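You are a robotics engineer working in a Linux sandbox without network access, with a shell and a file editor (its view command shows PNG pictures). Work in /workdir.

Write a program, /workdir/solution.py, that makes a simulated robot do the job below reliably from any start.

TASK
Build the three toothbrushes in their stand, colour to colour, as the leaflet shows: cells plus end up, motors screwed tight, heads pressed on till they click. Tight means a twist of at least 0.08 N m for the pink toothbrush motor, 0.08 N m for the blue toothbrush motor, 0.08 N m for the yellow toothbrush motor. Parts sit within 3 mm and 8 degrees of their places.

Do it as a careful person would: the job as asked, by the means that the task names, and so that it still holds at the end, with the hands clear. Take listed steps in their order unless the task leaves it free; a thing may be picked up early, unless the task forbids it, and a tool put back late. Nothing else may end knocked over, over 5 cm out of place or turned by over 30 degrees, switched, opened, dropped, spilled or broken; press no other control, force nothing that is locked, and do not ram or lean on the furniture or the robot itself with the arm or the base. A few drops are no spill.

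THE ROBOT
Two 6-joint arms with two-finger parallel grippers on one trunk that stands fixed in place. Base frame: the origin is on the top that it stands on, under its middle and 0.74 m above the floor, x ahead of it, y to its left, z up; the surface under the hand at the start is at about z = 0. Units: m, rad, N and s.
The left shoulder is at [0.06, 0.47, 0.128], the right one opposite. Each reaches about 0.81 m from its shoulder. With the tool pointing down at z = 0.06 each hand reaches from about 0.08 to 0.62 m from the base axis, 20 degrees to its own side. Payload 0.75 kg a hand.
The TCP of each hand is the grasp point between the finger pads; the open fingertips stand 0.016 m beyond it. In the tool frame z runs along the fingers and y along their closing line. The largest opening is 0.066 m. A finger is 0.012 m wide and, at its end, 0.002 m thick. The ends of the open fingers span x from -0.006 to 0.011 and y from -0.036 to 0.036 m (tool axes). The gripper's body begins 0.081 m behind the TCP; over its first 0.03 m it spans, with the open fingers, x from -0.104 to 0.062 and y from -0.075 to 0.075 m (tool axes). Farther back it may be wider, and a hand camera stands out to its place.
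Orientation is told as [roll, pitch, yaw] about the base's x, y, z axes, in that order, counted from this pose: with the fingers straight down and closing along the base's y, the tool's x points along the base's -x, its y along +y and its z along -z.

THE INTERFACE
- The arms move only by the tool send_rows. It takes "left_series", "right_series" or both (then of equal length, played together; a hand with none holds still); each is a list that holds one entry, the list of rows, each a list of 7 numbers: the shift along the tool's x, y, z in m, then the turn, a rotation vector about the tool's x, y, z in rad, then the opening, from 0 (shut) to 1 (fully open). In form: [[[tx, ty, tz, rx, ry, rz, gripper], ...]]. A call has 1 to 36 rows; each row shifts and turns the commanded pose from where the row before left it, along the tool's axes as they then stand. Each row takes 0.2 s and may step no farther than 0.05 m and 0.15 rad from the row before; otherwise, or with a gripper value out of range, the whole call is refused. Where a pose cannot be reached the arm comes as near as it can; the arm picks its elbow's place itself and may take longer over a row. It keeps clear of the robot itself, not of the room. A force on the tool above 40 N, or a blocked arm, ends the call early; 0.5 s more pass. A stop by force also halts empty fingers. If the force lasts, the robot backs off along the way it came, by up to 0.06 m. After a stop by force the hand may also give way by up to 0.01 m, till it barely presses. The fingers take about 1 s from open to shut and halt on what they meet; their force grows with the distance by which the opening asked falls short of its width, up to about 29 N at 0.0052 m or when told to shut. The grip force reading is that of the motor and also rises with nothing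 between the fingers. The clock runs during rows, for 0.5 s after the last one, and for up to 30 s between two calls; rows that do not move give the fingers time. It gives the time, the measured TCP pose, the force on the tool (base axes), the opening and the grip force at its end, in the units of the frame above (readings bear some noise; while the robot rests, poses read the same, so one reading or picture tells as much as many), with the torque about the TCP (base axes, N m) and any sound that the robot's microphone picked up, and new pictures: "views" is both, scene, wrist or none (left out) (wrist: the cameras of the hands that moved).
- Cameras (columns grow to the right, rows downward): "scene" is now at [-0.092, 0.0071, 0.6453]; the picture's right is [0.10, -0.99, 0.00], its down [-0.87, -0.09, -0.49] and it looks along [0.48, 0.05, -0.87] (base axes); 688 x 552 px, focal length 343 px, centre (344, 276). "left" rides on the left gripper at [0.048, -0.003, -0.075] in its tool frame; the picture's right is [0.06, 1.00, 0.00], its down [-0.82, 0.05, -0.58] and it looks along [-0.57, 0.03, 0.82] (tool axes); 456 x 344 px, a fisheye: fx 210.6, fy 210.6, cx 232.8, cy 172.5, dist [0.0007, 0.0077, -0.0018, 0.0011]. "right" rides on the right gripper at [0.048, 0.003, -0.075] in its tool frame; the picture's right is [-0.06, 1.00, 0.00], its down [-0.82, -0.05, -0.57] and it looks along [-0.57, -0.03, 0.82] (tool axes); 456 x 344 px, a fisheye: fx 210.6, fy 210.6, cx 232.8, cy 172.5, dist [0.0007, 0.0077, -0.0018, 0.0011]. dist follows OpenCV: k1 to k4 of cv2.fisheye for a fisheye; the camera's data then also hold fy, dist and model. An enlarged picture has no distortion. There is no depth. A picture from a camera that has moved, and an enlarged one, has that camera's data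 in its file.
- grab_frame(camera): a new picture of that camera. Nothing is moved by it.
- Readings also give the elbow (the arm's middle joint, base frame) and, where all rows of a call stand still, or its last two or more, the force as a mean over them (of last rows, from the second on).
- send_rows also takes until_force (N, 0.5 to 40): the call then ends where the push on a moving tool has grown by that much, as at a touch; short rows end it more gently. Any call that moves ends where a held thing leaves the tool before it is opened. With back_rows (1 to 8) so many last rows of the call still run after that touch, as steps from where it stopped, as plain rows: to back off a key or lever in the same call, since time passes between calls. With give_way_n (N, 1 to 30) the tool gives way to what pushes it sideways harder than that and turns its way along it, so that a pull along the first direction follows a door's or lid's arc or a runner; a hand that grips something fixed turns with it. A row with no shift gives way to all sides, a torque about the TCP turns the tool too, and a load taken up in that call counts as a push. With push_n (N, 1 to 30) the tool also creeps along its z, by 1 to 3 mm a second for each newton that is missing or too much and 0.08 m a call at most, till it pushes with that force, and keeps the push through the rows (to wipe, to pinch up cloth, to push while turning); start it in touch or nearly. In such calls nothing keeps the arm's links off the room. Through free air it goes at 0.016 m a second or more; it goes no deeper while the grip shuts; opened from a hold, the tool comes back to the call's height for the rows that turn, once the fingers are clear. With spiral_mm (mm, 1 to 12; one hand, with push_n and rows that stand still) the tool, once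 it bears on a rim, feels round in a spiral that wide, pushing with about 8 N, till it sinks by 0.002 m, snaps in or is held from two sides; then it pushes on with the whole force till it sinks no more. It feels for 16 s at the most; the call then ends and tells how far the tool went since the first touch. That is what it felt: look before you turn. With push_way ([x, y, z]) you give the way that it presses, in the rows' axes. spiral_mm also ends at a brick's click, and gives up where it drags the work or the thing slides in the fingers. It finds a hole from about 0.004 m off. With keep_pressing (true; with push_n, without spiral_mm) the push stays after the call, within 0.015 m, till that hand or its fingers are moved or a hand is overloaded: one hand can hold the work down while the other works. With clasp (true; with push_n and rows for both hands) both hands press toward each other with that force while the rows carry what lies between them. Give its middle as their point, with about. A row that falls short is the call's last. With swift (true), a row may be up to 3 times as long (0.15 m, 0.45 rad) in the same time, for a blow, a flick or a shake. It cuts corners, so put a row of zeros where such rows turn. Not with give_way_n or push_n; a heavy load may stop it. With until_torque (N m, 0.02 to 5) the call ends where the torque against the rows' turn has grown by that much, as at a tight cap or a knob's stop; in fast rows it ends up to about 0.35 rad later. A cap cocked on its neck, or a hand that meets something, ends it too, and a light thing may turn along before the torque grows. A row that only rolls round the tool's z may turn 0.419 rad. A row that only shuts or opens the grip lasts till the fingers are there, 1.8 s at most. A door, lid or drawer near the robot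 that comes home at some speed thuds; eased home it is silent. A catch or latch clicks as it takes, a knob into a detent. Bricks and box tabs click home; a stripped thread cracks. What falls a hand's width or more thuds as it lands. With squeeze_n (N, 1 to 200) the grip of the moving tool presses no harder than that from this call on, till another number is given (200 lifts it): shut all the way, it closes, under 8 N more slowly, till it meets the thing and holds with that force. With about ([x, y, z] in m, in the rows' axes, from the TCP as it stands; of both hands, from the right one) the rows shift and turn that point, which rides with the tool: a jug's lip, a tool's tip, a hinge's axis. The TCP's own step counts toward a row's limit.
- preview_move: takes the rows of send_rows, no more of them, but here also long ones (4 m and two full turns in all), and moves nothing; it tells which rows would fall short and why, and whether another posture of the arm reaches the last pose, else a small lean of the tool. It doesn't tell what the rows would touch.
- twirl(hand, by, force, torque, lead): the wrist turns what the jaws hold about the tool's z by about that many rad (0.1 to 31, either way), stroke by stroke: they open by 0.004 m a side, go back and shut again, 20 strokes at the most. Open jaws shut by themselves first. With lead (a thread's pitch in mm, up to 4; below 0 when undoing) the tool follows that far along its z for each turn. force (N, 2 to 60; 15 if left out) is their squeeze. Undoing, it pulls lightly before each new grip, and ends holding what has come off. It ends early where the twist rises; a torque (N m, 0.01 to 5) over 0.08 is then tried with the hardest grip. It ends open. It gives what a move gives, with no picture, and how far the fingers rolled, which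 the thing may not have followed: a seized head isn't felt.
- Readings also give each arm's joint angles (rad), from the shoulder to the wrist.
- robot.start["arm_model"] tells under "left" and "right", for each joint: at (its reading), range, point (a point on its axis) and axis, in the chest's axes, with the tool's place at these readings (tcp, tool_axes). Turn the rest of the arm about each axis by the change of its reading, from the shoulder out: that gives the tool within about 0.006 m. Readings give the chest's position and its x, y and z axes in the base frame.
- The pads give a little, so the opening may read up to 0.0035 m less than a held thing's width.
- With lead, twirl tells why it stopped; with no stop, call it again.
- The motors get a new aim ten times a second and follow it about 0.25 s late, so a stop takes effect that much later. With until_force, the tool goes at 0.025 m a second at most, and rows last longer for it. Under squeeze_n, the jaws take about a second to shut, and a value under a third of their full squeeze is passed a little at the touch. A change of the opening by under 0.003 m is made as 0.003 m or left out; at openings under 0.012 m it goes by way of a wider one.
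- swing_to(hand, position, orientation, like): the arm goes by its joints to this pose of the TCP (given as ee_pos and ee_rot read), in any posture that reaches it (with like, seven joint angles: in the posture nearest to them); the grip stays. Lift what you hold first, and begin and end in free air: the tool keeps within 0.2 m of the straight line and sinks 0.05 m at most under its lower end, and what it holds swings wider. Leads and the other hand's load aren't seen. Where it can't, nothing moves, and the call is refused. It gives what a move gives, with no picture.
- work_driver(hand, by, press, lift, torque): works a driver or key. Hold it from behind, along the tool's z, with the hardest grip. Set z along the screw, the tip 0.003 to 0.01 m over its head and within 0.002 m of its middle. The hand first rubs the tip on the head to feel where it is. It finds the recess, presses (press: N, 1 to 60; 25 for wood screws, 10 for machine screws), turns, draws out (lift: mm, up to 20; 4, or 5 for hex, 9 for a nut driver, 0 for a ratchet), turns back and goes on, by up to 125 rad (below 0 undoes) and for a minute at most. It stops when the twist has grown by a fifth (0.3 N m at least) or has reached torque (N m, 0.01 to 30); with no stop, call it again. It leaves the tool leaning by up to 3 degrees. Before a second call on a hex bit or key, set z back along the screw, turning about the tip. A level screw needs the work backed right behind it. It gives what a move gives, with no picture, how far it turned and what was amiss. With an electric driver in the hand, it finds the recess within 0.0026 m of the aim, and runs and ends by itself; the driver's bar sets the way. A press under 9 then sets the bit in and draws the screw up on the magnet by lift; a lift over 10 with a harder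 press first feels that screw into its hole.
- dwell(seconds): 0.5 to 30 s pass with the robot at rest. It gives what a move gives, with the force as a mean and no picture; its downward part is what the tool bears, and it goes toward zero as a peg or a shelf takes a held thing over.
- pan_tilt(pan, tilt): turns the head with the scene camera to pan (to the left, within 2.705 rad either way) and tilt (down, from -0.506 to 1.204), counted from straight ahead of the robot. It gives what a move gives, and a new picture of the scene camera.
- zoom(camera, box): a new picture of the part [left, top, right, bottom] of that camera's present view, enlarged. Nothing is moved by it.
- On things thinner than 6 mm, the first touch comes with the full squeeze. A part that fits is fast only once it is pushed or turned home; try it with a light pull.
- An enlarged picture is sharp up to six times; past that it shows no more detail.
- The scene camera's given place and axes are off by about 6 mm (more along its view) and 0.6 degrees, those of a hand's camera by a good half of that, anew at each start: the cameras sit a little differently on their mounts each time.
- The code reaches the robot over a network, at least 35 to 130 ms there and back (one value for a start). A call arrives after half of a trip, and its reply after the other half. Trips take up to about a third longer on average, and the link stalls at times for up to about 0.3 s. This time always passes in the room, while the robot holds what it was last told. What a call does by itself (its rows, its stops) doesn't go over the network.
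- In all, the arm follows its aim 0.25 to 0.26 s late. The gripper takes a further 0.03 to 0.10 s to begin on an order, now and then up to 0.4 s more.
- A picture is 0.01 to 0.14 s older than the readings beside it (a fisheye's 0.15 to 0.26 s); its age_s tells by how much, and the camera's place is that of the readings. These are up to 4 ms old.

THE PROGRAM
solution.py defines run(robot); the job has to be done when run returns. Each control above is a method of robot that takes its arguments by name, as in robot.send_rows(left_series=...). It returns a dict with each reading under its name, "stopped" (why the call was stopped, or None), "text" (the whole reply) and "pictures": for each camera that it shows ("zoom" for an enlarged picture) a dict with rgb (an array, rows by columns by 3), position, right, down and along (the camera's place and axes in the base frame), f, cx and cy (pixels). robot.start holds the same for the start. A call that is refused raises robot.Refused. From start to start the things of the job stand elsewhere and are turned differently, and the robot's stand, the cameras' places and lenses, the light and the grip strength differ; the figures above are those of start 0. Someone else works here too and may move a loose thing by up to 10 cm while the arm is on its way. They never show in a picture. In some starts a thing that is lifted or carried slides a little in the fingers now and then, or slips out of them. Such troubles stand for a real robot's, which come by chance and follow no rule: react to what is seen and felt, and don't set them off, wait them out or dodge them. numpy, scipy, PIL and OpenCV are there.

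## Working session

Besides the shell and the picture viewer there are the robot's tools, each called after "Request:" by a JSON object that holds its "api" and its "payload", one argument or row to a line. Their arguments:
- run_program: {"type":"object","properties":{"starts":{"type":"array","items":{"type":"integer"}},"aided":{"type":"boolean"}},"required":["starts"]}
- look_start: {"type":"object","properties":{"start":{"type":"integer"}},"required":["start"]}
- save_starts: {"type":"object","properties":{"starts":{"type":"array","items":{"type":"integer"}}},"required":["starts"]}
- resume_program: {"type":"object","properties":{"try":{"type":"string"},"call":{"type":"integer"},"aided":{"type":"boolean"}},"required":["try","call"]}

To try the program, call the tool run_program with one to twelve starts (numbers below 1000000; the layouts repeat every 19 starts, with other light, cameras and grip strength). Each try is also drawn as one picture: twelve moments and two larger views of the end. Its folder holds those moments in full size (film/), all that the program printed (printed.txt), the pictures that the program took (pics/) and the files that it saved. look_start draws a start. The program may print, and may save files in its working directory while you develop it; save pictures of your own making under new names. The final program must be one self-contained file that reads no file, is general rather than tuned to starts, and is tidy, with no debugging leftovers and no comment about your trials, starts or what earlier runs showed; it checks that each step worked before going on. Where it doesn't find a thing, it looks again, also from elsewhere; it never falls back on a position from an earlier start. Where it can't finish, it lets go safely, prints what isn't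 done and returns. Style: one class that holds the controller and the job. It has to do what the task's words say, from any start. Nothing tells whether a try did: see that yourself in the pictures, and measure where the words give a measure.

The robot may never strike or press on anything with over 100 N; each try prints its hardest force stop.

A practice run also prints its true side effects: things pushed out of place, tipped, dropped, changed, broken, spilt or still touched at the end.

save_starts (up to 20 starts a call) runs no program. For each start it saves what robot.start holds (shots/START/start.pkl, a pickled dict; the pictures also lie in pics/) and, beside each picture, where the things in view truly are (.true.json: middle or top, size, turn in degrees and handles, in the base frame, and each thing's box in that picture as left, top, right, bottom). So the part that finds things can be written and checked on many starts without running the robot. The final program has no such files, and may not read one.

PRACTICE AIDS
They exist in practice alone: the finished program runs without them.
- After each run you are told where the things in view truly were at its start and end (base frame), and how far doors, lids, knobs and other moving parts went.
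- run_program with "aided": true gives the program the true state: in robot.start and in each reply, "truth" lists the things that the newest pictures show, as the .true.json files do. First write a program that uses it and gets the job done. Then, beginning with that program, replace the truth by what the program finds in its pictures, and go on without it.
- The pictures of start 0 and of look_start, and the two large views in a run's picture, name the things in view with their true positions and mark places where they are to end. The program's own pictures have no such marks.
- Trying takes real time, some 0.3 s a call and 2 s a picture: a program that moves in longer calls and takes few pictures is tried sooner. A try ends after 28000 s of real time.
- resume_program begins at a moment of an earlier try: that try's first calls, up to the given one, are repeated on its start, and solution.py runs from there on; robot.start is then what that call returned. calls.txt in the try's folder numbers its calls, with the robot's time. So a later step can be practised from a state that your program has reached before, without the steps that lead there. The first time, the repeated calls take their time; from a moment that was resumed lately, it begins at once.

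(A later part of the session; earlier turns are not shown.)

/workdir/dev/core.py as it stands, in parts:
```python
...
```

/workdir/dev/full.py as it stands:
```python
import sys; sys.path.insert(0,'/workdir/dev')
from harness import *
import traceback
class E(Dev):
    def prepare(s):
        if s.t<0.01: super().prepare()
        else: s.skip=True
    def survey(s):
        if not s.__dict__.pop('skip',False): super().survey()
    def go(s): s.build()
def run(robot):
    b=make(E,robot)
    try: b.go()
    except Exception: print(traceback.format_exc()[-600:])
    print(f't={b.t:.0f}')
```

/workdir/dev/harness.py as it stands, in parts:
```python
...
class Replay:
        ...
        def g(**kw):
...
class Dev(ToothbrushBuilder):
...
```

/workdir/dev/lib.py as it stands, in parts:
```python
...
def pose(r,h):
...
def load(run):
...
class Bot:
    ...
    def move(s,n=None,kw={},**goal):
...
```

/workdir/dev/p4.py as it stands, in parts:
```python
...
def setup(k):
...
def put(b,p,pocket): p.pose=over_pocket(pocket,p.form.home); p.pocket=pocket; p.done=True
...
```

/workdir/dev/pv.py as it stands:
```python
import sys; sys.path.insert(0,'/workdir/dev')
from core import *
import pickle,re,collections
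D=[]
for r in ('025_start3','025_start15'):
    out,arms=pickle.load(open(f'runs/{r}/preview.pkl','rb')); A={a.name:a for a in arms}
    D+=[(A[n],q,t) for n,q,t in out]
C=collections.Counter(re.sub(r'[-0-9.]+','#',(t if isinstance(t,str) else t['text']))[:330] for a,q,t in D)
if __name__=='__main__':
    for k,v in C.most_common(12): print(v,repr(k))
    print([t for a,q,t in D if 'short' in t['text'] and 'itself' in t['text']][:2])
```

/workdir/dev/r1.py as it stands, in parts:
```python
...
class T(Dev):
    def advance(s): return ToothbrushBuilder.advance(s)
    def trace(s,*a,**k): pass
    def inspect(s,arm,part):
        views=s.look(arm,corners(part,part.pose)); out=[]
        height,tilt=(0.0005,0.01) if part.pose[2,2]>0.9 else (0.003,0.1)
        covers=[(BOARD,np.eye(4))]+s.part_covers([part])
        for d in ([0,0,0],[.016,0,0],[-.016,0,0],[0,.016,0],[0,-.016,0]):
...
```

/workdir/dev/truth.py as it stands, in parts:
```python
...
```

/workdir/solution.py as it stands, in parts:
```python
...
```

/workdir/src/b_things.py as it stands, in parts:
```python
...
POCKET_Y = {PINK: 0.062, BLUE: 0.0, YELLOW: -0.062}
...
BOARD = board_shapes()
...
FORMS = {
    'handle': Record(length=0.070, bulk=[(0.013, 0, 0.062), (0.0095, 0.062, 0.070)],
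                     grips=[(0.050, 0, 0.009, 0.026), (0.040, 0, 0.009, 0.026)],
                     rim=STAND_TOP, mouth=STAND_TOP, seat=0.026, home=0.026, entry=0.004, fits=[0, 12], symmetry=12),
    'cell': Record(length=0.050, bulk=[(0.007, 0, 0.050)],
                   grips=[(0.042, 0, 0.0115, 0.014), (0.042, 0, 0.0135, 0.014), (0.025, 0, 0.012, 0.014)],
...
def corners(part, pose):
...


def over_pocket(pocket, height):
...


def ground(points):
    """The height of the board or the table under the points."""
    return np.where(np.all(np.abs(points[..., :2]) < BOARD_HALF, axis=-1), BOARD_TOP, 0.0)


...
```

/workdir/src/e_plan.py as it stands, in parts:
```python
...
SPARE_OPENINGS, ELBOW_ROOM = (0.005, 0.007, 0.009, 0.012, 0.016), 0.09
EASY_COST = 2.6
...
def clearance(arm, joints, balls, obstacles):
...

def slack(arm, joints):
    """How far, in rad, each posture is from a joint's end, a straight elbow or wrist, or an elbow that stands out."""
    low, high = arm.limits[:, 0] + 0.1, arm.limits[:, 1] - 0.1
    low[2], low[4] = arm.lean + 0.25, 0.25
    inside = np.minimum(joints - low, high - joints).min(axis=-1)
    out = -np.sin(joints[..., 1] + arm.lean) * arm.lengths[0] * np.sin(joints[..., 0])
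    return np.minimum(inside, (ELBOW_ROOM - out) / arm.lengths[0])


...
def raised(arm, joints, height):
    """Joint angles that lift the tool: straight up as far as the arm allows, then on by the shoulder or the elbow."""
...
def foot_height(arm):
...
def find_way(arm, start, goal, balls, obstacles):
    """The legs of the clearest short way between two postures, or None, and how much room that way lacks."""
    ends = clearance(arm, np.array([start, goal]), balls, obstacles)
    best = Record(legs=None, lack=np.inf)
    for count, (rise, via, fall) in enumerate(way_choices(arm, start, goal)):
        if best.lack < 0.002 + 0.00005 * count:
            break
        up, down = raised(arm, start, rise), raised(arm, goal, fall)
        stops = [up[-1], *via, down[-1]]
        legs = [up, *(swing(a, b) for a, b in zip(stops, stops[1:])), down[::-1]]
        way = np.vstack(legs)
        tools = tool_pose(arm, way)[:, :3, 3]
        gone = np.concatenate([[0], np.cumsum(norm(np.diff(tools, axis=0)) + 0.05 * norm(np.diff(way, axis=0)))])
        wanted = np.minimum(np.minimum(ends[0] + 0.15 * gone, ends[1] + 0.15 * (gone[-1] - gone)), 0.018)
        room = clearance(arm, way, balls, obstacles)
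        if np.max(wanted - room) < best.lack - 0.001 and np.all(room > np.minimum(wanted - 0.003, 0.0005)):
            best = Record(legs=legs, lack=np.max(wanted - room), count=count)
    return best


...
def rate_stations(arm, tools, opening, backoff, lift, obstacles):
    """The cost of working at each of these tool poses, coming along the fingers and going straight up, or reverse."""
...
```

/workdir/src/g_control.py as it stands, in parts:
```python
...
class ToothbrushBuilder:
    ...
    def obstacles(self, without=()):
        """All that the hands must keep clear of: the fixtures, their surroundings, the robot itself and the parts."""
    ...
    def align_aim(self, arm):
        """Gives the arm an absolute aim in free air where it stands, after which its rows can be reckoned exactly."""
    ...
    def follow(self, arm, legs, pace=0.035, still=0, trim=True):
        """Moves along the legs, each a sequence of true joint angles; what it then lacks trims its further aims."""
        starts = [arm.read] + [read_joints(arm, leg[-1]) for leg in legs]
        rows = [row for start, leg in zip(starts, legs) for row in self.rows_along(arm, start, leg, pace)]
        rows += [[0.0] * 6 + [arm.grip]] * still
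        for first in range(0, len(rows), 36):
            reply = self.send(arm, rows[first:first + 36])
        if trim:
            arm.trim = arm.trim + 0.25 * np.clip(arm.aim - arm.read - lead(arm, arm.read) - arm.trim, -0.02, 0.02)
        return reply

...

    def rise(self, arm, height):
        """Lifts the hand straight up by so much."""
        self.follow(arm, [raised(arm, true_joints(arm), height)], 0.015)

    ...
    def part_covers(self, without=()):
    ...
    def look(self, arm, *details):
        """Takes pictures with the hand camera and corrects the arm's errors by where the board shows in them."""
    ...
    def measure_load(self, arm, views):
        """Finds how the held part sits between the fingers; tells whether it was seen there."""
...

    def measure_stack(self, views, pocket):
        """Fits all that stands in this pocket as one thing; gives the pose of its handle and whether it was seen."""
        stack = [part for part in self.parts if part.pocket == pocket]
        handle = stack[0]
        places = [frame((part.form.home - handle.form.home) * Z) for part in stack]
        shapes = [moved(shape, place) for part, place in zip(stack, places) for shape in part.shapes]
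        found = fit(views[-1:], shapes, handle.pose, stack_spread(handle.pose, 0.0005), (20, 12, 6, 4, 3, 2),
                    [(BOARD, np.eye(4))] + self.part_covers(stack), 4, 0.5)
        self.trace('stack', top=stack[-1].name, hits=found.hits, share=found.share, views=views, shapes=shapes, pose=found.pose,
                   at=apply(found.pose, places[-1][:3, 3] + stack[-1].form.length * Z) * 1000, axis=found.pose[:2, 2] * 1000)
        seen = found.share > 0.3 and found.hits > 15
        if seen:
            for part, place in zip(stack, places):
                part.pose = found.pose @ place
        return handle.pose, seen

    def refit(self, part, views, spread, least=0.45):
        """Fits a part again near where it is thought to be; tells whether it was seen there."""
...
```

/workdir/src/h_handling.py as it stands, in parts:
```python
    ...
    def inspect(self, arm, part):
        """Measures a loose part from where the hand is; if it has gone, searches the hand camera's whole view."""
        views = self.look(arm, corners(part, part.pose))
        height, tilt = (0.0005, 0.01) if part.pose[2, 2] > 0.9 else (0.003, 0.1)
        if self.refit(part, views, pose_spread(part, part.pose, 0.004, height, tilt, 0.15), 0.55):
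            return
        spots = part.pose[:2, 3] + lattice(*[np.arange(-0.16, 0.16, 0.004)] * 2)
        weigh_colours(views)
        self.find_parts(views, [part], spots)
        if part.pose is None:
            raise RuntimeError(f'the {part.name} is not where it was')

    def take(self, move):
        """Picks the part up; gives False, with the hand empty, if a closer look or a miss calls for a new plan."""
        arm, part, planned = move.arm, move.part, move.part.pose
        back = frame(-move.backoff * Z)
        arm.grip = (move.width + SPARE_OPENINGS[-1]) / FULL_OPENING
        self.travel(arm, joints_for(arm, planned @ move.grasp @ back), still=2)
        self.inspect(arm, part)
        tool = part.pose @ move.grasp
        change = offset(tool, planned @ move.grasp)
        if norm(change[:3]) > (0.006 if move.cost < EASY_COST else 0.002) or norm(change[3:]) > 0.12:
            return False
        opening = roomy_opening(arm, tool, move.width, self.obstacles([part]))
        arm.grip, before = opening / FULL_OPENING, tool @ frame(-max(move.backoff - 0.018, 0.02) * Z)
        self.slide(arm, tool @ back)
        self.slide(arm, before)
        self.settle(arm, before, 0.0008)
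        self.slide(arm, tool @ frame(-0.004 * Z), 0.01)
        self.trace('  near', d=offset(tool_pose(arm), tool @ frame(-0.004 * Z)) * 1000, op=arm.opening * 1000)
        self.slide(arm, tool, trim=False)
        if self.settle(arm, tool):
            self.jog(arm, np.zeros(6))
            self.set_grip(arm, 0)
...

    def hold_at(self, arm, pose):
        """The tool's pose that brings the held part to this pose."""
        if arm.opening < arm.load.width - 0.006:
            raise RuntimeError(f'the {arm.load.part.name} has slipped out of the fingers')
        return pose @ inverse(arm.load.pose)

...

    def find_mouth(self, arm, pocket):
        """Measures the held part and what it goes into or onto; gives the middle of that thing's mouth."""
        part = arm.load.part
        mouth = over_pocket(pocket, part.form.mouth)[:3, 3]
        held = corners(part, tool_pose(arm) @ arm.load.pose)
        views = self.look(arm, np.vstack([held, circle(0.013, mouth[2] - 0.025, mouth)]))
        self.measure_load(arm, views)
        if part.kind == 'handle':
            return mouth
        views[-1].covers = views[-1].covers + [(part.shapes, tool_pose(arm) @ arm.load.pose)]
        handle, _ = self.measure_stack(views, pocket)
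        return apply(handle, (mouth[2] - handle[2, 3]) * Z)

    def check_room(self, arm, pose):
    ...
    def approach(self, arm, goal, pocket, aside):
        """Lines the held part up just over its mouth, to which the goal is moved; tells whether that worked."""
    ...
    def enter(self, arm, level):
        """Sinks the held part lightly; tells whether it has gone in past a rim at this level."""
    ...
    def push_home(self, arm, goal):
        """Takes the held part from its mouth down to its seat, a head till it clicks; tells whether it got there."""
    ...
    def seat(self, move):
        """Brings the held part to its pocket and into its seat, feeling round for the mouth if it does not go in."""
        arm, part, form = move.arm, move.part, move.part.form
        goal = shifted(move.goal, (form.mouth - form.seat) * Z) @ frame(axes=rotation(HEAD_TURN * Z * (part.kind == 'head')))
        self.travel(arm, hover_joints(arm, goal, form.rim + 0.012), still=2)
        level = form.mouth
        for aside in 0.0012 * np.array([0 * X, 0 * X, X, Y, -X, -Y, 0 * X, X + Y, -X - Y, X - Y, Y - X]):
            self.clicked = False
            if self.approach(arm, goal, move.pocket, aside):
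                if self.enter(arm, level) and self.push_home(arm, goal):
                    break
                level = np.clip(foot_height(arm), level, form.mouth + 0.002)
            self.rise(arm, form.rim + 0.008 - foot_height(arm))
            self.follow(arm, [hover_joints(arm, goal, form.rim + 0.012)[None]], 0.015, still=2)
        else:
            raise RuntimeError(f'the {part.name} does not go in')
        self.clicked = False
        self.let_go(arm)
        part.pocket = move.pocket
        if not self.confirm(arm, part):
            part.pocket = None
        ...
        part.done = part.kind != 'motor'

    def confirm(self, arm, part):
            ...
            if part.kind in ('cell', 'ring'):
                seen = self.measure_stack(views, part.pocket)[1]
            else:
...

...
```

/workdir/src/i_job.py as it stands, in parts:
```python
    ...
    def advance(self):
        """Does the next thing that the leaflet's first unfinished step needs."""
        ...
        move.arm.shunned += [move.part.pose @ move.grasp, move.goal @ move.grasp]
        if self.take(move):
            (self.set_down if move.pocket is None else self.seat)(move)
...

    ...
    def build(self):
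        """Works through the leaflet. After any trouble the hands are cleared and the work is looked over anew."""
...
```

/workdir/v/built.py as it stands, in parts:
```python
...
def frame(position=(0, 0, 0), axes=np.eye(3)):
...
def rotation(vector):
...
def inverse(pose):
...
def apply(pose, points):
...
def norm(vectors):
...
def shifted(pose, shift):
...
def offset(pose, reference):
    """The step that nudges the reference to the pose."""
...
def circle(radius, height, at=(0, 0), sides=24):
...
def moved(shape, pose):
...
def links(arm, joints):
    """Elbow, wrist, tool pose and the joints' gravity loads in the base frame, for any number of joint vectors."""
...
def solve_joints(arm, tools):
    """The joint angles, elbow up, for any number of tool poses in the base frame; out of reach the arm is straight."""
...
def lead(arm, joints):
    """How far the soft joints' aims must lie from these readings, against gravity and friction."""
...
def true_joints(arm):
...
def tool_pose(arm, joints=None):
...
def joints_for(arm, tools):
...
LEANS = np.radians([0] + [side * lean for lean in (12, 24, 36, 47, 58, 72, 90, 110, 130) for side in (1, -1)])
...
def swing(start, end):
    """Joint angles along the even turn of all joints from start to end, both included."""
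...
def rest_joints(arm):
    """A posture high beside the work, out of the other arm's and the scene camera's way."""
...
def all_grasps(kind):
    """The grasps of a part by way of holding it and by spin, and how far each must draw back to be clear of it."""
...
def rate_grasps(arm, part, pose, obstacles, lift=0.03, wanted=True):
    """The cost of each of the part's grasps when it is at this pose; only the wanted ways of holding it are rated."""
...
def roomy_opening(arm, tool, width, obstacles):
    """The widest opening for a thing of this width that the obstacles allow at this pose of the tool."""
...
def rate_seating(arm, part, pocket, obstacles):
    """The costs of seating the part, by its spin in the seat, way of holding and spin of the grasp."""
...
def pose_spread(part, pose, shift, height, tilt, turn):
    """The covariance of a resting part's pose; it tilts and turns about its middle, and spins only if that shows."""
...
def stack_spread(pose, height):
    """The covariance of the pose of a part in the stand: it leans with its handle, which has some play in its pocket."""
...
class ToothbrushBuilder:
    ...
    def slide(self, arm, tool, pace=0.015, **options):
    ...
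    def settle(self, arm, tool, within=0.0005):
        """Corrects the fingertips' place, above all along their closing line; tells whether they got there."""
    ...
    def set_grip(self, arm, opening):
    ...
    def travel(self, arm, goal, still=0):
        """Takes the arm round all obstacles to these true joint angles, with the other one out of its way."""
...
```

```bash
cd /workdir; export OMP_NUM_THREADS=1; cp -r src v/src_bak_0620; python3 - <<'E'
import re
def sub(f,a,b):
    s=open(f).read(); assert s.count(a)==1,(f,a,s.count(a)); open(f,'w').write(s.replace(a,b))
e='src/e_plan.py'; g='src/g_control.py'; h='src/h_handling.py'
sub(e,'''def slack(arm, joints):
    """How far, in rad, each posture is from a joint's end, a straight elbow or wrist, or an elbow that stands out."""
''','''def foot_room(arm, joints):
    """How much nearer the gripper's body and the camera on its back may come to the arm's own foot."""
    points = links(arm, joints).tool[..., None, :3, :] @ np.array([(-0.007, 0, -0.114, 1), (-0.11, 0, -0.133, 1)])[..., None]
    return np.min(norm(points[..., 0] - arm.shoulder + 0.056 * Z) - [0.193, 0.138], axis=-1)


def slack(arm, joints):
    """How far, in rad, each posture is from a joint's end, a straight elbow or wrist, the wall behind or the foot."""
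''')
sub(e,"return np.minimum(inside, (ELBOW_ROOM - out) / arm.lengths[0])","return np.minimum(inside, np.minimum(ELBOW_ROOM - out, 3 * foot_room(arm, joints)) / arm.lengths[0])")
sub(e,'''        room = clearance(arm, way, balls, obstacles)
        if np.max''','''        room = clearance(arm, way, balls, obstacles)
        if foot_room(arm, way).min() < min(foot_room(arm, way[[0, -1]]).min(), 0) - 0.003:
            continue
        if np.max''')
sub(g,'''        if trim:
            arm.trim = arm.trim + 0.25 * np.clip(arm.aim - arm.read - lead(arm, arm.read) - arm.trim, -0.02, 0.02)
''','''        lag = arm.aim - arm.read - lead(arm, arm.read) - arm.trim
        if trim and np.abs(lag[:3]).max() > 0.04:
            self.trace('SHORT', lag=lag * 1000, q=arm.read)
            self.align_aim(arm)
            raise RuntimeError(f'the {arm.name} arm falls short of its aim')
        if trim:
            arm.trim = np.clip(arm.trim + 0.25 * np.clip(lag, -0.02, 0.02), -0.015, 0.015)
''')
sub(g,'''    def rise(self, arm, height):
        """Lifts the hand straight up by so much."""
        self.follow(arm, [raised(arm, true_joints(arm), height)], 0.015)''','''    def rise(self, arm, height, still=0):
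        """Lifts the hand straight up by so much."""
        self.follow(arm, [raised(arm, true_joints(arm), height)], 0.015, still)''')
sub(g,'''    def measure_stack(self, views, pocket):
        """Fits all that stands in this pocket as one thing; gives the pose of its handle and whether it was seen."""
        stack = [part for part in self.parts if part.pocket == pocket]
        handle = stack[0]
        places = [frame((part.form.home - handle.form.home) * Z) for part in stack]
        shapes = [moved(shape, place) for part, place in zip(stack, places) for shape in part.shapes]
        found = fit(views[-1:], shapes, handle.pose, stack_spread(handle.pose, 0.0005), (20, 12, 6, 4, 3, 2),
                    [(BOARD, np.eye(4))] + self.part_covers(stack), 4, 0.5)
        self.trace('stack', top=stack[-1].name, hits=found.hits, share=found.share, views=views, shapes=shapes, pose=found.pose,
                   at=apply(found.pose, places[-1][:3, 3] + stack[-1].form.length * Z) * 1000, axis=found.pose[:2, 2] * 1000)
        seen = found.share > 0.3 and found.hits > 15
        if seen:
            for part, place in zip(stack, places):
                part.pose = found.pose @ place
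        return handle.pose, seen
''','''    def stack(self, pocket):
        return [part for part in self.parts if part.pocket == pocket]

    def fit_stack(self, views, pocket, lift=0.0):
        """Fits all that is in this pocket as one thing, which stands in it or is lifted by so much."""
        stack = self.stack(pocket)
        shapes = [moved(shape, over_handle(part)) for part in stack for shape in part.shapes]
        start = shifted(stack[0].pose, (stack[0].form.home + lift - stack[0].pose[2, 3]) * Z)
        found = fit(views[-1:], shapes, start, stack_spread(start, 0.0005 + 0.1 * lift), (20, 12, 6, 4, 3, 2),
                    [(BOARD, np.eye(4))] + self.part_covers(stack), 4, 0.5)
        self.trace('stack', top=stack[-1].name, lift=lift * 1000, hits=found.hits, share=found.share, views=views, shapes=shapes, pose=found.pose,
                   at=apply(found.pose @ over_handle(stack[-1]), stack[-1].form.length * Z) * 1000, axis=found.pose[:2, 2] * 1000)
        return found

    def measure_stack(self, views, pocket):
        """Finds how the work stands in this pocket; tells whether it was seen there."""
        found = self.fit_stack(views, pocket)
        seen = found.share > 0.3 and found.hits > 15
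        if seen:
            for part in self.stack(pocket):
                part.pose = found.pose @ over_handle(part)
        return seen
''')
sub('src/b_things.py','''def ground(points):''','''def over_handle(part):
    """The part's place in the finished toothbrush, in the handle's frame."""
    return frame((part.form.home - FORMS['handle'].home) * Z)


def ground(points):''')
sub(h,'''        height, tilt = (0.0005, 0.01) if part.pose[2, 2] > 0.9 else (0.003, 0.1)
        if self.refit(part, views, pose_spread(part, part.pose, 0.004, height, tilt, 0.15), 0.55):''','''        height, tilt, least = (0.0005, 0.01, 0.3) if part.pose[2, 2] > 0.9 else (0.003, 0.1, 0.55)
        if self.refit(part, views, pose_spread(part, part.pose, 0.004, height, tilt, 0.15), least):''')
sub(h,'''        change = offset(tool, planned @ move.grasp)
        if norm(change[:3]) > (0.006 if move.cost < EASY_COST else 0.002) or norm(change[3:]) > 0.12:
            return False
''','''        change = offset(tool, planned @ move.grasp)
        cost = rate_stations(arm, tool[None], move.width + SPARE_OPENINGS[0], np.array([move.backoff]), 0.03, self.obstacles([part]))
        self.trace('  rerated', before=before, now=cost[0], change=change * 1000)
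        if norm(change[:3]) > 0.012 or norm(change[3:]) > 0.2 or cost[0] > before + 1.2:
            return False
''')
sub(h,'''        back = frame(-move.backoff * Z)
        arm.grip = (move.width''','''        back = frame(-move.backoff * Z)
        before = rate_stations(arm, (planned @ move.grasp)[None], move.width + SPARE_OPENINGS[0], np.array([move.backoff]), 0.03, self.obstacles([part]))[0]
        arm.grip = (move.width''')
sub(h,'''    def find_mouth(self, arm, pocket):
        """Measures the held part and what it goes into or onto; gives the middle of that thing's mouth."""
        part = arm.load.part
        mouth = over_pocket(pocket, part.form.mouth)[:3, 3]
        held = corners(part, tool_pose(arm) @ arm.load.pose)
        views = self.look(arm, np.vstack([held, circle(0.013, mouth[2] - 0.025, mouth)]))
        self.measure_load(arm, views)
        if part.kind == 'handle':
            return mouth
        views[-1].covers = views[-1].covers + [(part.shapes, tool_pose(arm) @ arm.load.pose)]
        handle, _ = self.measure_stack(views, pocket)
        return apply(handle, (mouth[2] - handle[2, 3]) * Z)
''','''    def look_at_joint(self, arm, pocket):
        """Takes views of the held part and of the work under it, and measures the part in them."""
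        part = arm.load.part
        held = corners(part, tool_pose(arm) @ arm.load.pose)
        views = self.look(arm, np.vstack([held, circle(0.013, part.form.mouth - 0.025, (0, POCKET_Y[pocket]))]))
        self.measure_load(arm, views)
        views[-1].covers = views[-1].covers + [(part.shapes, tool_pose(arm) @ arm.load.pose)]
        return views

    def find_mouth(self, arm, pocket):
        """Measures the held part and what it goes into or onto; gives the middle of that thing's mouth."""
        views, height = self.look_at_joint(arm, pocket), arm.load.part.form.mouth
        if not self.stack(pocket):
            return over_pocket(pocket, height)[:3, 3]
        self.measure_stack(views, pocket)
        handle = self.stack(pocket)[0].pose
        return apply(handle, (height - handle[2, 3]) * Z)

    def has_caught(self, arm, pocket):
        """Tries a motor or a head with a light pull: once it has caught, the work in the pocket comes up with it."""
        if arm.load.part.kind not in ('motor', 'head'):
            return False
        low = foot_height(arm)
        self.rise(arm, 0.011, still=2)
        lift, views = foot_height(arm) - low, self.look_at_joint(arm, pocket)
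        return self.fit_stack(views, pocket, lift).hits > self.fit_stack(views, pocket).hits
''')
sub(h,'''            if self.approach(arm, goal, move.pocket, aside):
                if self.enter(arm, level) and self.push_home(arm, goal):
                    break
                level = np.clip(foot_height(arm), level, form.mouth + 0.002)
            self.rise(arm, form.rim + 0.008 - foot_height(arm))
''','''            if self.approach(arm, goal, move.pocket, aside):
                entered, stop = self.enter(arm, level), foot_height(arm)
                if (entered or self.has_caught(arm, move.pocket)) and self.push_home(arm, goal):
                    break
                level = np.clip(stop, level, form.mouth + 0.002)
            self.rise(arm, max(form.rim + 0.008 - foot_height(arm), 0.001))
''')
sub(h,"seen = self.measure_stack(views, part.pocket)[1]","seen = self.measure_stack(views, part.pocket)")
E
grep -n "before" src/h_handling.py
```

```text
19:        before = rate_stations(arm, (planned @ move.grasp)[None], move.width + SPARE_OPENINGS[0], np.array([move.backoff]), 0.03, self.obstacles([part]))[0]
26:        self.trace('  rerated', before=before, now=cost[0], change=change * 1000)
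27:        if norm(change[:3]) > 0.012 or norm(change[3:]) > 0.2 or cost[0] > before + 1.2:
30:        arm.grip, before = opening / FULL_OPENING, tool @ frame(-max(move.backoff - 0.018, 0.02) * Z)
32:        self.slide(arm, before)
33:        self.settle(arm, before, 0.0008)
```

```bash
cd /workdir; export OMP_NUM_THREADS=1; python3 - <<'E'
s=open('src/h_handling.py').read()
a=s.index('    def take(self, move):'); b=s.index('    def hold_at(')
s=s[:a]+'''    def come_near(self, move):
        """Brings the hand near the part and measures it; tells whether the planned grasp is still a good one."""
        arm, part, planned = move.arm, move.part, move.part.pose @ move.grasp
        arm.grip = (move.width + SPARE_OPENINGS[-1]) / FULL_OPENING
        self.travel(arm, joints_for(arm, planned @ frame(-move.backoff * Z)), still=2)
        self.inspect(arm, part)
        change = offset(part.pose @ move.grasp, planned)
        costs = rate_stations(arm, np.array([planned, part.pose @ move.grasp]), move.width + SPARE_OPENINGS[0],
                              np.full(2, move.backoff), 0.03, self.obstacles([part]))
        self.trace('  rerated', costs=costs, change=change * 1000)
        return norm(change[:3]) < 0.012 and norm(change[3:]) < 0.2 and costs[1] < costs[0] + 1.2

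    def take(self, move):
        """Picks the part up; gives False, with the hand empty, if it misses."""
        arm, part = move.arm, move.part
        tool, back = part.pose @ move.grasp, frame(-move.backoff * Z)
        opening = roomy_opening(arm, tool, move.width, self.obstacles([part]))
        arm.grip, before = opening / FULL_OPENING, tool @ frame(-max(move.backoff - 0.018, 0.02) * Z)
        self.slide(arm, tool @ back)
        self.slide(arm, before)
        self.settle(arm, before, 0.0008)
        self.slide(arm, tool @ frame(-0.004 * Z), 0.01)
        self.trace('  near', d=offset(tool_pose(arm), tool @ frame(-0.004 * Z)) * 1000, op=arm.opening * 1000)
        self.slide(arm, tool, trim=False)
        if self.settle(arm, tool):
            self.jog(arm, np.zeros(6))
            self.set_grip(arm, 0)
        self.trace('  shut', op=arm.opening * 1000, d=offset(tool_pose(arm), tool) * 1000)
        if not -0.006 < arm.opening - move.width < 0.002:
            arm.shunned.insert(0, tool)
            self.set_grip(arm, opening)
            self.slide(arm, tool @ back)
            return False
        held = inverse(tool_pose(arm)) @ part.pose
        middle = apply(held, apply(move.grasp, PAD_X * X)[2] * Z)
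        arm.load = Record(part=part, pose=shifted(held, -middle[1] * Y), width=move.width, backoff=move.backoff)
        part.pose = None
        self.rise(arm, 0.03)
        return True

'''+s[b:]
open('src/h_handling.py','w').write(s)
s=open('src/i_job.py').read()
s=s.replace("        if self.take(move):","        if self.come_near(move) and self.take(move):")
open('src/i_job.py','w').write(s)
s=open('dev/full.py').read()
s=s.replace("    def go(s): s.build()","""    def advance(s):
        if s.t>1900 or s.__dict__.get('nt',0)>3: raise EOFError('dev cap')
        super().advance()
    def clear_hands(s):
        s.nt=s.__dict__.get('nt',0)+1; super().clear_hands()
    def go(s): s.build()""").replace("print(traceback.format_exc()[-600:])","print(traceback.format_exc()[-300:])")
open('dev/full.py','w').write(s)
E
cat > dev/pv6.py <<'E'
from pv import *
y=np.array(['short' in t['text'] for a,q,t in D]); g=np.array([foot_room(a,q) for a,q,t in D])
print(np.sort(g[y])[-5:],np.sum(g[~y]<0),foot_room(D[1][0],np.array([[1.82,-0.45,2.74,-1.1,0.84,-1.64]]*2)))
E
python3 dev/pv6.py; (python3 dev/mock.py full 0 3 9 11 14 &  python3 dev/mock.py full 1 2 5 7 16; wait) 2>&1 | tail -24
```

```text
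[-0.01 -0.01 -0.   -0.   -0.  ] 53 [-0.03 -0.03]
All three toothbrushes are built.
0 t=989 calls=357 pics=124 cpu=49 done=15 moves=16 worst=[2.75 2.95 3.91 3.93]
All three toothbrushes are built.
1 t=995 calls=369 pics=130 cpu=76 done=15 moves=17 worst=[3.07 3.17 4.21 8.64]
All three toothbrushes are built.
3 t=995 calls=373 pics=130 cpu=52 done=15 moves=17 worst=[1.86 2.01 3.53 6.13]
All three toothbrushes are built.
2 t=969 calls=366 pics=130 cpu=48 done=15 moves=17 worst=[1.58 1.66 3.82 4.13]
All three toothbrushes are built.
9 t=970 calls=363 pics=130 cpu=49 done=15 moves=17 worst=[2.47 3.17 3.96 4.26]
All three toothbrushes are built.
5 t=984 calls=369 pics=130 cpu=48 done=15 moves=17 worst=[1.86 2.28 3.84 6.6 ]
Trouble: no ring is found within reach
11 t=877 calls=308 pics=112 cpu=55 done=11 moves=14 worst=[2.6  3.02 3.12 7.81]
All three toothbrushes are built.
7 t=1008 calls=373 pics=130 cpu=59 done=15 moves=17 worst=[2.11 2.63 3.12 3.49]
All three toothbrushes are built.
14 t=919 calls=335 pics=118 cpu=37 done=15 moves=15 worst=[1.29 1.65 1.8  2.23]
All three toothbrushes are built.
16 t=911 calls=332 pics=118 cpu=81 done=15 moves=15 worst=[0.841 1.06  1.55  2.53 ]
```

```bash
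cd /workdir; export OMP_NUM_THREADS=1; grep -E "MOVE|TROUBLE" v/mock_11.txt | cut -c1-140 | tail -8; python3 dev/truth.py | grep -A16 -E "^(start )?11\b" | head -20; cat dev/p4.py | head -40;  (python3 dev/mock.py full 4 6 8 10 &  python3 dev/mock.py full 12 13 15 17 18; wait) 2>&1 | grep -v "^All"
```

```text
 180.8 #124 MOVE part=dry cell arm=left cost=0.305 lean=0 w=14 pocket=1 goal=[ 0.  0. 60.]
 202.8 #143 MOVE part=dry cell arm=right cost=3.02 lean=47 w=14 pocket=2 goal=[  0. -62.  60.]
 233.2 #163 MOVE part=pink motor arm=right cost=0.139 lean=12 w=25 pocket=0 goal=[ 0. 62. 94.]
 430.2 #200 MOVE part=blue motor arm=right cost=1.05 lean=47 w=25 pocket=1 goal=[ 0.  0. 94.]
 635.4 #238 MOVE part=yellow motor arm=right cost=0.000566 lean=0 w=25 pocket=2 goal=[  0. -62.  94.]
 824.4 #274 MOVE part=pink ring arm=right cost=0.728 lean=8.54e-07 w=18 pocket=0 goal=[  0.  62. 149.]
 849.4 #291 MOVE part=blue ring arm=right cost=0.984 lean=8.54e-07 w=18 pocket=1 goal=[  0.   0. 149.]
 876.6 #308 TROUBLE why=no ring is found within reach
11 [ 0.181 -0.03 ] tC(-124,-12,7;-83/90) tC(-30,191,39) tC(-1,258,39) bH(66,335,12;-1/90) pH(66,56,49) yH(22,200,49) bM(83,-23,27;-89/90) pM(60,-247,55) yM(60,-191,55) bR(122,-268,4;-71/180) pR(-160,-168,4) yR(-25,-289,4)
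12 [ 0.181 -0.03 ] tC(-75,-154,39) tC(-69,197,39) tC(-37,309,7;0/90) bH(120,244,35) pH(19,201,49) yH(81,-91,49) bM(73,-10,26;171/90) pM(67,-297,20;-115/111) yM(73,-175,26;-127/90) bR(-60,-191,18) pR(-109,-110,4) yR(-117,-237,4;-151/180)
13 [0.231 0.02 ] tC(-54,113,39) tC(-23,209,39) tC(-122,236,7;87/90) bH(134,298,35) pH(82,87,49) yH(13,178,49) bM(34,-179,26;-179/90) pM(76,-275,26;76/90) yM(82,-83,26;-144/90) bR(-38,-211,18) pR(-83,11,18) yR(-3,-292,4)
14 [ 0.181 -0.03 ] tC(-83,92,39) tC(3,170,39) tC(-84,203,39) bH(83,365,12;162/90) pH(67,18,49) yH(81,163,49) bM(60,-135,55) pM(150,-282,12;168/99) yM(82,-183,27;-102/90) bR(-12,-294,4) pR(-69,127,18) yR(-91,-239,18)
15 [0.281 0.07 ] tC(-60,12,39) tC(-94,206,39) tC(-109,257,25) bH(158,294,12;87/90) pH(60,191,49) yH(75,-30,49) bM(60,-135,55) pM(74,-262,26;157/90) yM(60,-191,55) bR(-36,-196,18) pR(-55,139,18) yR(-94,-273,18)
16 [ 0.181 -0.03 ] tC(-81,3,39) tC(-42,218,39) tC(-93,238,39) bH(72,325,35) pH(63,55,49) yH(31,133,49) bM(68,-83,26;4/90) pM(178,-236,13;-177/90) yM(60,-191,55) bR(-60,-191,18) pR(-65,123,18) yR(-38,-255,18)
17 [ 0.181 -0.03 ] tC(-58,34,39) tC(-2,161,39) tC(-44,216,39) bH(109,289,35) pH(65,87,49) yH(23,216,49) bM(60,-43,27;146/90) pM(90,-300,11;-118/98) yM(64,-113,26;-108/90) bR(-84,-206,18) pR(-157,-154,4) yR(109,-266,8;-83/90)
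18 [ 0.181 -0.03 ] tC(-59,109,39) tC(-93,235,39) tC(-103,281,25) bH(89,261,49) pH(65,54,49) yH(27,177,49) bM(74,-59,27;-131/90) pM(62,-298,15;-126/85) yM(60,-191,55) bR(61,-227,18) pR(-134,-94,4) yR(-108,-185,4)
import sys; sys.path.insert(0,'/workdir/dev')
from harness import *
from q2 import survey_run
import itertools
def setup(k):
    R=Replay(survey_run(k)); b=Dev(R,open('/dev/null','w')); st=pickle.load(open(f'/workdir/v/state_{k}.pkl','rb'))
    b.surroundings=st['surroundings']; b.covers=st['covers']
    for a,o in zip(b.arms,st['arms']): a.base,a.errors,a.spread=o.base,o.errors,o.spread
    for p,o in zip(b.parts,st['parts']): p.pose=o.pose
    return b
def put(b,p,pocket): p.pose=over_pocket(pocket,p.form.home); p.pocket=pocket; p.done=True
if __name__=='__main__':
  for k in map(int,sys.argv[1:]):
    b=setup(k)
    for i,p in enumerate(b.parts[:12]): put(b,p,i%3)
    H=b.parts[12:]; P0=[h.pose for h in H]
    print('==',k,base_pose(b.arms[1],b.arms[1].errors)[:3,3]*1000,[round(h.pose[1,3]*1000) for h in H])
    for done in ([],[1],[2],[1,2]):
        for h,p0 in zip(H,P0): h.pose,h.pocket=p0,None
        for j in done: put(b,H[j],j)
        out=[]
        for a in b.arms:
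            now=b.obstacles([H[0]]); t=rate_grasps(a,H[0],H[0].pose,now); s=rate_seating(a,H[0],0,now)[0]; c=t+s
            w,sp=np.unravel_index(np.argmin(c),c.shape)
            out.append(f'{a.name} take={t.min():.2f} seat={s.min():.2f} both={c.min():.2f} ({t[w,sp]:.2f}+{s[w,sp]:.2f} grip={w//len(LEANS)} lean={np.degrees(LEANS[w%len(LEANS)]):.0f} spin={sp*15})')
        print(done,*out)
4 t=942 calls=349 pics=124 cpu=49 done=15 moves=16 worst=[1.33 1.58 1.65 3.02]
12 t=1019 calls=384 pics=136 cpu=66 done=15 moves=18 worst=[3.09 3.12 3.22 5.3 ]
6 t=998 calls=370 pics=130 cpu=58 done=15 moves=17 worst=[1.84 3.72 5.7  6.91]
13 t=962 calls=356 pics=124 cpu=49 done=15 moves=16 worst=[1.99 2.02 2.28 6.53]
8 t=935 calls=362 pics=130 cpu=49 done=15 moves=17 worst=[1.86 2.36 3.69 5.26]
15 t=977 calls=369 pics=130 cpu=56 done=15 moves=17 worst=[1.07 1.41 3.02 3.21]
10 t=978 calls=366 pics=130 cpu=51 done=15 moves=17 worst=[2.01 2.29 3.01 4.7 ]
17 t=973 calls=366 pics=130 cpu=54 done=15 moves=17 worst=[1.88 3.45 4.18 4.22]
18 t=965 calls=364 pics=130 cpu=53 done=15 moves=17 worst=[1.33 1.66 3.15 3.36]
```

```bash
cd /workdir; export OMP_NUM_THREADS=1; python3 - <<'E'
def sub(f,a,b):
    s=open(f).read(); assert s.count(a)==1,(f,a,s.count(a)); open(f,'w').write(s.replace(a,b))
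sub('src/e_plan.py','[0.193, 0.138]','[0.181, 0.132]')
sub('src/h_handling.py','''            self.slide(arm, tool @ back)
            return False''','''            self.slide(arm, tool @ back)
            self.align_aim(arm)
            return False''')
E
python3 dev/pv6.py; (python3 dev/mock.py full 11 13 &  python3 dev/mock.py full 3 12; wait) 2>&1 | grep -v "^All"; grep -E "MOVE.*ring" v/mock_11.txt v/mock_13.txt| cut -c1-140 | tail -8; cp dev/full.py solution.py
```

```text
[-0.   -0.    0.    0.01  0.01] 28 [-0.03 -0.03]
Trouble: no ring is found within reach
11 t=867 calls=295 pics=106 cpu=53 done=11 moves=13 worst=[2.35 3.02 3.12 7.81]
3 t=995 calls=373 pics=130 cpu=59 done=15 moves=17 worst=[1.86 2.01 3.53 6.13]
13 t=962 calls=356 pics=124 cpu=49 done=15 moves=16 worst=[1.99 2.02 2.23 6.53]
12 t=1019 calls=384 pics=136 cpu=65 done=15 moves=18 worst=[3.09 3.12 3.22 5.3 ]
v/mock_11.txt: 814.4 #261 MOVE part=pink ring arm=right cost=0.728 lean=8.54e-07 w=18 pocket=0 goal=[  0.  62. 149.]
v/mock_11.txt: 839.4 #278 MOVE part=blue ring arm=right cost=0.984 lean=8.54e-07 w=18 pocket=1 goal=[  0.   0. 149.]
v/mock_13.txt: 792.0 #248 MOVE part=pink ring arm=left cost=0.508 lean=8.54e-07 w=18 pocket=0 goal=[  0.  62. 149.]
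v/mock_13.txt: 823.0 #267 MOVE part=blue ring arm=right cost=1.1 lean=12 w=18 pocket=1 goal=[  0.   0. 149.]
v/mock_13.txt: 850.2 #285 MOVE part=yellow ring arm=right cost=1.84 lean=12 w=18 pocket=2 goal=[  0. -62. 149.]
```

```bash
cd /workdir; export OMP_NUM_THREADS=1; cat > dev/p5.py <<'E'
from p4 import *
import core
b=setup(11)
for i,p in enumerate(b.parts[:11]): put(b,p,i%3)
r=b.parts[11]; a=b.arms[1]; print(r.pose[:3,3],r.pose[2,2])
G=all_grasps('ring'); now=b.obstacles([r])
import built
ns=rate_grasps.__globals__; old=ns['foot_room']
ns['foot_room']=lambda a,j: old(a,j)+1
t=rate_grasps(a,r,r.pose,now); s=rate_seating(a,r,2,now).min(0)
for i in np.argsort((t+s).ravel())[:10]:
    w,sp=np.unravel_index(i,t.shape); tool=r.pose@G.poses[w,sp]
    J=joints_for(a,np.array([tool,tool@frame(-0.04*Z)]))
    K=links(a,J[0]).tool
    print(round(t[w,sp],2),round(s[w,sp],2),'grip',w//len(LEANS),'lean',np.degrees(LEANS[w%len(LEANS)]).round(),sp*15,(old(a,J)*1000).round(1),J[0].round(2),[round(norm(apply(K,p)-a.shoulder+0.056*Z),3) for p in ((-0.007,0,-0.114),(-0.11,0,-0.133))])
E
python3 dev/p5.py 2>&1 | tail -12
```

```text
[-0.0251 -0.2885  0.0002] 0.9999999867470688
Traceback (most recent call last):
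  File "/workdir/dev/p5.py", line 7, in <module>
    import built
ModuleNotFoundError: No module named 'built'
```

```bash
cd /workdir; export OMP_NUM_THREADS=1; sed -i '/^import built/d' dev/p5.py; python3 dev/p5.py 2>&1 | tail -12
```

```text
[-0.0251 -0.2885  0.0002] 0.9999999867470688
2.81 0.2 grip 0 lean 12.0 270 [-20.9  -8.6] [ 0.82 -0.44  2.79  0.23  0.64  2.22] [np.float64(0.16), np.float64(0.111)]
3.65 0.21 grip 0 lean -12.0 90 [-4.3  6.9] [ 0.85 -0.42  2.77  0.22  0.64 -0.88] [np.float64(0.177), np.float64(0.27)]
3.79 0.44 grip 0 lean -24.0 90 [-25.5 -19.1] [ 0.61 -0.49  2.88  0.63  0.59 -1.46] [np.float64(0.156), np.float64(0.246)]
3.51 0.75 grip 1 lean -12.0 90 [-6.2  5.1] [ 0.84 -0.43  2.77  0.22  0.64 -0.9 ] [np.float64(0.175), np.float64(0.268)]
3.62 0.92 grip 2 lean 12.0 270 [-22.7 -10.3] [ 0.81 -0.44  2.79  0.23  0.64  2.21] [np.float64(0.158), np.float64(0.111)]
4.04 0.99 grip 2 lean -24.0 90 [-23.6 -17.3] [ 0.63 -0.49  2.87  0.62  0.59 -1.44] [np.float64(0.157), np.float64(0.248)]
4.36 0.92 grip 2 lean 12.0 285 [-15.4  -2.1] [ 0.76 -0.4   2.76  0.28  0.69  1.85] [np.float64(0.166), np.float64(0.145)]
inf inf grip 2 lean 130.0 240 [ 1.3 12.6] [ 0.6   1.76  2.43  0.99  2.73 -1.9 ] [np.float64(0.182), np.float64(0.287)]
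inf inf grip 2 lean 130.0 255 [ 5.4 17.7] [-0.05  1.64  2.41  1.06  2.12 -1.15] [np.float64(0.186), np.float64(0.288)]
inf inf grip 2 lean 130.0 270 [14.7 29.4] [-0.08  1.51  2.37  1.    2.01 -0.86] [np.float64(0.196), np.float64(0.291)]
```

```bash
cd /workdir; cat > dev/exp9.py <<'E'
import sys; sys.path.insert(0,'/workdir/dev')
from harness import *
import re
def run(robot):
    b=Dev(robot); out=[]
    for arm in b.arms: b.align_aim(arm)
    for arm in b.arms: b.follow(arm,[swing(true_joints(arm),rest_joints(arm))],still=2)
    rng=np.random.default_rng(int(abs(robot.start['left_ee_pos'][0])*1e4)+1)
    def bad(arm,q):
        tools=links(arm,np.linspace(arm.aim,q,5)).tool
        rows=[[*offset(inverse(a)@c,np.eye(4)).tolist(),1.0] for a,c in zip(tools,tools[1:])]
        t=robot.preview_move(**{arm.name+'_series':[rows]})['text']
        return 'short' in t,t
    n=0
    while len(out)<170:
        arm=b.arms[len(out)%2]; h=-arm.side*rng.uniform(0.3,1.9); z=rng.uniform(0.012,0.05)
        lean=rng.uniform(0,1)**1.5*1.3; az=rng.uniform(0,6.3)
        R=rotation(lean*np.array([np.cos(az),np.sin(az),0]))@rotation(rng.uniform(0,6.3)*Z)@TOOL_DOWN
        def Q(r): return solve_joints(arm,frame(arm.shoulder*[1,1,0]+[r*np.cos(h),r*np.sin(h),z],R))
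        rs=np.arange(0.08,0.4,0.002); J=np.array([Q(r) for r in rs]); fr=foot_room(arm,J)
        if fr.min()>-0.03 or fr[-1]<0.03: continue
        i=np.flatnonzero(fr<-0.03)[-1]; j=np.flatnonzero(fr<0.03)[-1]
        K=J[i:j+1]
        if np.any(K<arm.limits[:,0]+0.08) or np.any(K>arm.limits[:,1]-0.08) or K[:,4].min()<0.25 or np.ptp(K,axis=0).max()>1.2: continue
        lo,hi=rs[i],rs[j]; T=[]
        for _ in range(6):
            m=(lo+hi)/2; w,t=bad(arm,Q(m)); T.append((Q(m),w,t))
            if w: lo=m
            else: hi=m
        out.append((arm.name,Q((lo+hi)/2),T))
    pickle.dump((out,b.arms),open('preview.pkl','wb'))
E
cp dev/exp9.py solution.py
```

```text
(no output)
```

Request:
{"api": "run_program", "payload": {
  "starts": [11,14],
  "aided": true
}}

```text
start 11: the program ran to its end; ended at 67 s after 1024 calls; force stops 0; side effects: none; picture: runs/026_start11/film.png
truly, at the start (base frame, m): pink toothbrush handle middle [0.247, 0.026, 0.049], turned -114.0 degrees; toothbrush dry cell middle [0.057, -0.042, 0.007], turned -83.0 degrees; pink name ring middle [0.021, -0.198, 0.004], turned 73.0 degrees; blue toothbrush handle middle [0.247, 0.305, 0.012], turned -1.0 degrees; toothbrush dry cell middle [0.151, 0.161, 0.039], turned -90.0 degrees; blue name ring middle [0.303, -0.298, 0.004], turned -71.0 degrees; yellow toothbrush handle middle [0.203, 0.17, 0.049], turned 15.0 degrees; toothbrush dry cell middle [0.18, 0.228, 0.039], turned 154.0 degrees; yellow name ring middle [0.156, -0.319, 0.004], turned -29.0 degrees; pink toothbrush motor middle [0.241, -0.277, 0.055], turned -90.0 degrees; pink bristled brush head middle [0.179, -0.221, 0.052], turned -90.0 degrees; blue toothbrush motor middle [0.264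, -0.053, 0.027], turned -89.0 degrees; blue bristled brush head middle [0.179, -0.277, 0.052], turned -90.0 degrees; yellow toothbrush motor middle [0.241, -0.221, 0.055], turned -90.0 degrees; yellow bristled brush head middle [0.179, -0.165, 0.052], turned -90.0 degrees; toothbrush leaflet middle [0.395, -0.042, 0.133], turned -90.0 degrees
truly, at the end (base frame, m): pink toothbrush handle middle [0.247, 0.026, 0.049], turned -114.0 degrees; toothbrush dry cell middle [0.057, -0.042, 0.007], turned -83.0 degrees; pink name ring middle [0.021, -0.198, 0.004], turned 73.0 degrees; blue toothbrush handle middle [0.247, 0.305, 0.012], turned -1.0 degrees; toothbrush dry cell middle [0.151, 0.161, 0.039], turned -90.0 degrees; blue name ring middle [0.303, -0.298, 0.004], turned -71.0 degrees; yellow toothbrush handle middle [0.203, 0.17, 0.049], turned 15.0 degrees; toothbrush dry cell middle [0.18, 0.228, 0.039], turned 154.0 degrees; yellow name ring middle [0.156, -0.319, 0.004], turned -29.0 degrees; pink toothbrush motor middle [0.241, -0.277, 0.055], turned -90.0 degrees; pink bristled brush head middle [0.179, -0.221, 0.052], turned -90.0 degrees; blue toothbrush motor middle [0.264, -0.053, 0.027], turned -89.0 degrees; blue bristled brush head middle [0.179, -0.277, 0.052], turned -90.0 degrees; yellow toothbrush motor middle [0.241, -0.221, 0.055], turned -90.0 degrees; yellow bristled brush head middle [0.179, -0.165, 0.052], turned -90.0 degrees; small yellow t-shirt middle [0.299, -0.451, 0.032], its own corners (two of the hem, then the upper outer ends) [[0.22, -0.455, 0.001], [0.292, -0.447, 0.001], [0.348, -0.549, 0.001], [0.244, -0.374, 0.001]], the middle of its top edge [0.383, -0.473, 0.005], 20% lying open

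start 14: the program ran to its end; ended at 59 s after 1024 calls; force stops 0; side effects: none; picture: runs/026_start14/film.png
truly, at the start (base frame, m): pink toothbrush handle middle [0.248, -0.012, 0.049], turned -31.0 degrees; toothbrush dry cell middle [0.098, 0.062, 0.039], turned 85.0 degrees; pink name ring middle [0.112, 0.097, 0.018], turned -175.0 degrees; blue toothbrush handle middle [0.264, 0.335, 0.012], turned 162.0 degrees; toothbrush dry cell middle [0.184, 0.14, 0.039], turned -67.0 degrees; blue name ring middle [0.169, -0.324, 0.004], turned -118.0 degrees; yellow toothbrush handle middle [0.262, 0.133, 0.049], turned 121.0 degrees; toothbrush dry cell middle [0.097, 0.173, 0.039], turned -50.0 degrees; yellow name ring middle [0.09, -0.269, 0.018], turned -38.0 degrees; pink toothbrush motor middle [0.331, -0.312, 0.012], turned 168.0 degrees; pink bristled brush head middle [0.179, -0.221, 0.052], turned -90.0 degrees; blue toothbrush motor middle [0.241, -0.165, 0.055], turned -90.0 degrees; blue bristled brush head middle [0.179, -0.277, 0.052], turned -90.0 degrees; yellow toothbrush motor middle [0.263, -0.213, 0.027], turned -102.0 degrees; yellow bristled brush head middle [0.179, -0.165, 0.052], turned -90.0 degrees; toothbrush leaflet middle [0.396, -0.013, 0.133], turned -91.0 degrees
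truly, at the end (base frame, m): pink toothbrush handle middle [0.248, -0.012, 0.049], turned -31.0 degrees; toothbrush dry cell middle [0.098, 0.062, 0.039], turned 85.0 degrees; pink name ring middle [0.112, 0.097, 0.018], turned -175.0 degrees; blue toothbrush handle middle [0.264, 0.335, 0.012], turned 162.0 degrees; toothbrush dry cell middle [0.184, 0.14, 0.039], turned -67.0 degrees; blue name ring middle [0.169, -0.324, 0.004], turned -118.0 degrees; yellow toothbrush handle middle [0.262, 0.133, 0.049], turned 121.0 degrees; toothbrush dry cell middle [0.097, 0.173, 0.039], turned -50.0 degrees; yellow name ring middle [0.09, -0.269, 0.018], turned -38.0 degrees; pink toothbrush motor middle [0.331, -0.312, 0.012], turned 168.0 degrees; pink bristled brush head middle [0.179, -0.221, 0.052], turned -90.0 degrees; blue toothbrush motor middle [0.241, -0.165, 0.055], turned -90.0 degrees; blue bristled brush head middle [0.179, -0.277, 0.052], turned -90.0 degrees; yellow toothbrush motor middle [0.263, -0.213, 0.027], turned -102.0 degrees; yellow bristled brush head middle [0.179, -0.165, 0.052], turned -90.0 degrees; small yellow t-shirt middle [0.299, -0.451, 0.032], its own corners (two of the hem, then the upper outer ends) [[0.22, -0.455, 0.001], [0.292, -0.447, 0.001], [0.348, -0.549, 0.001], [0.244, -0.374, 0.001]], the middle of its top edge [0.383, -0.473, 0.005], 20% lying open
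```

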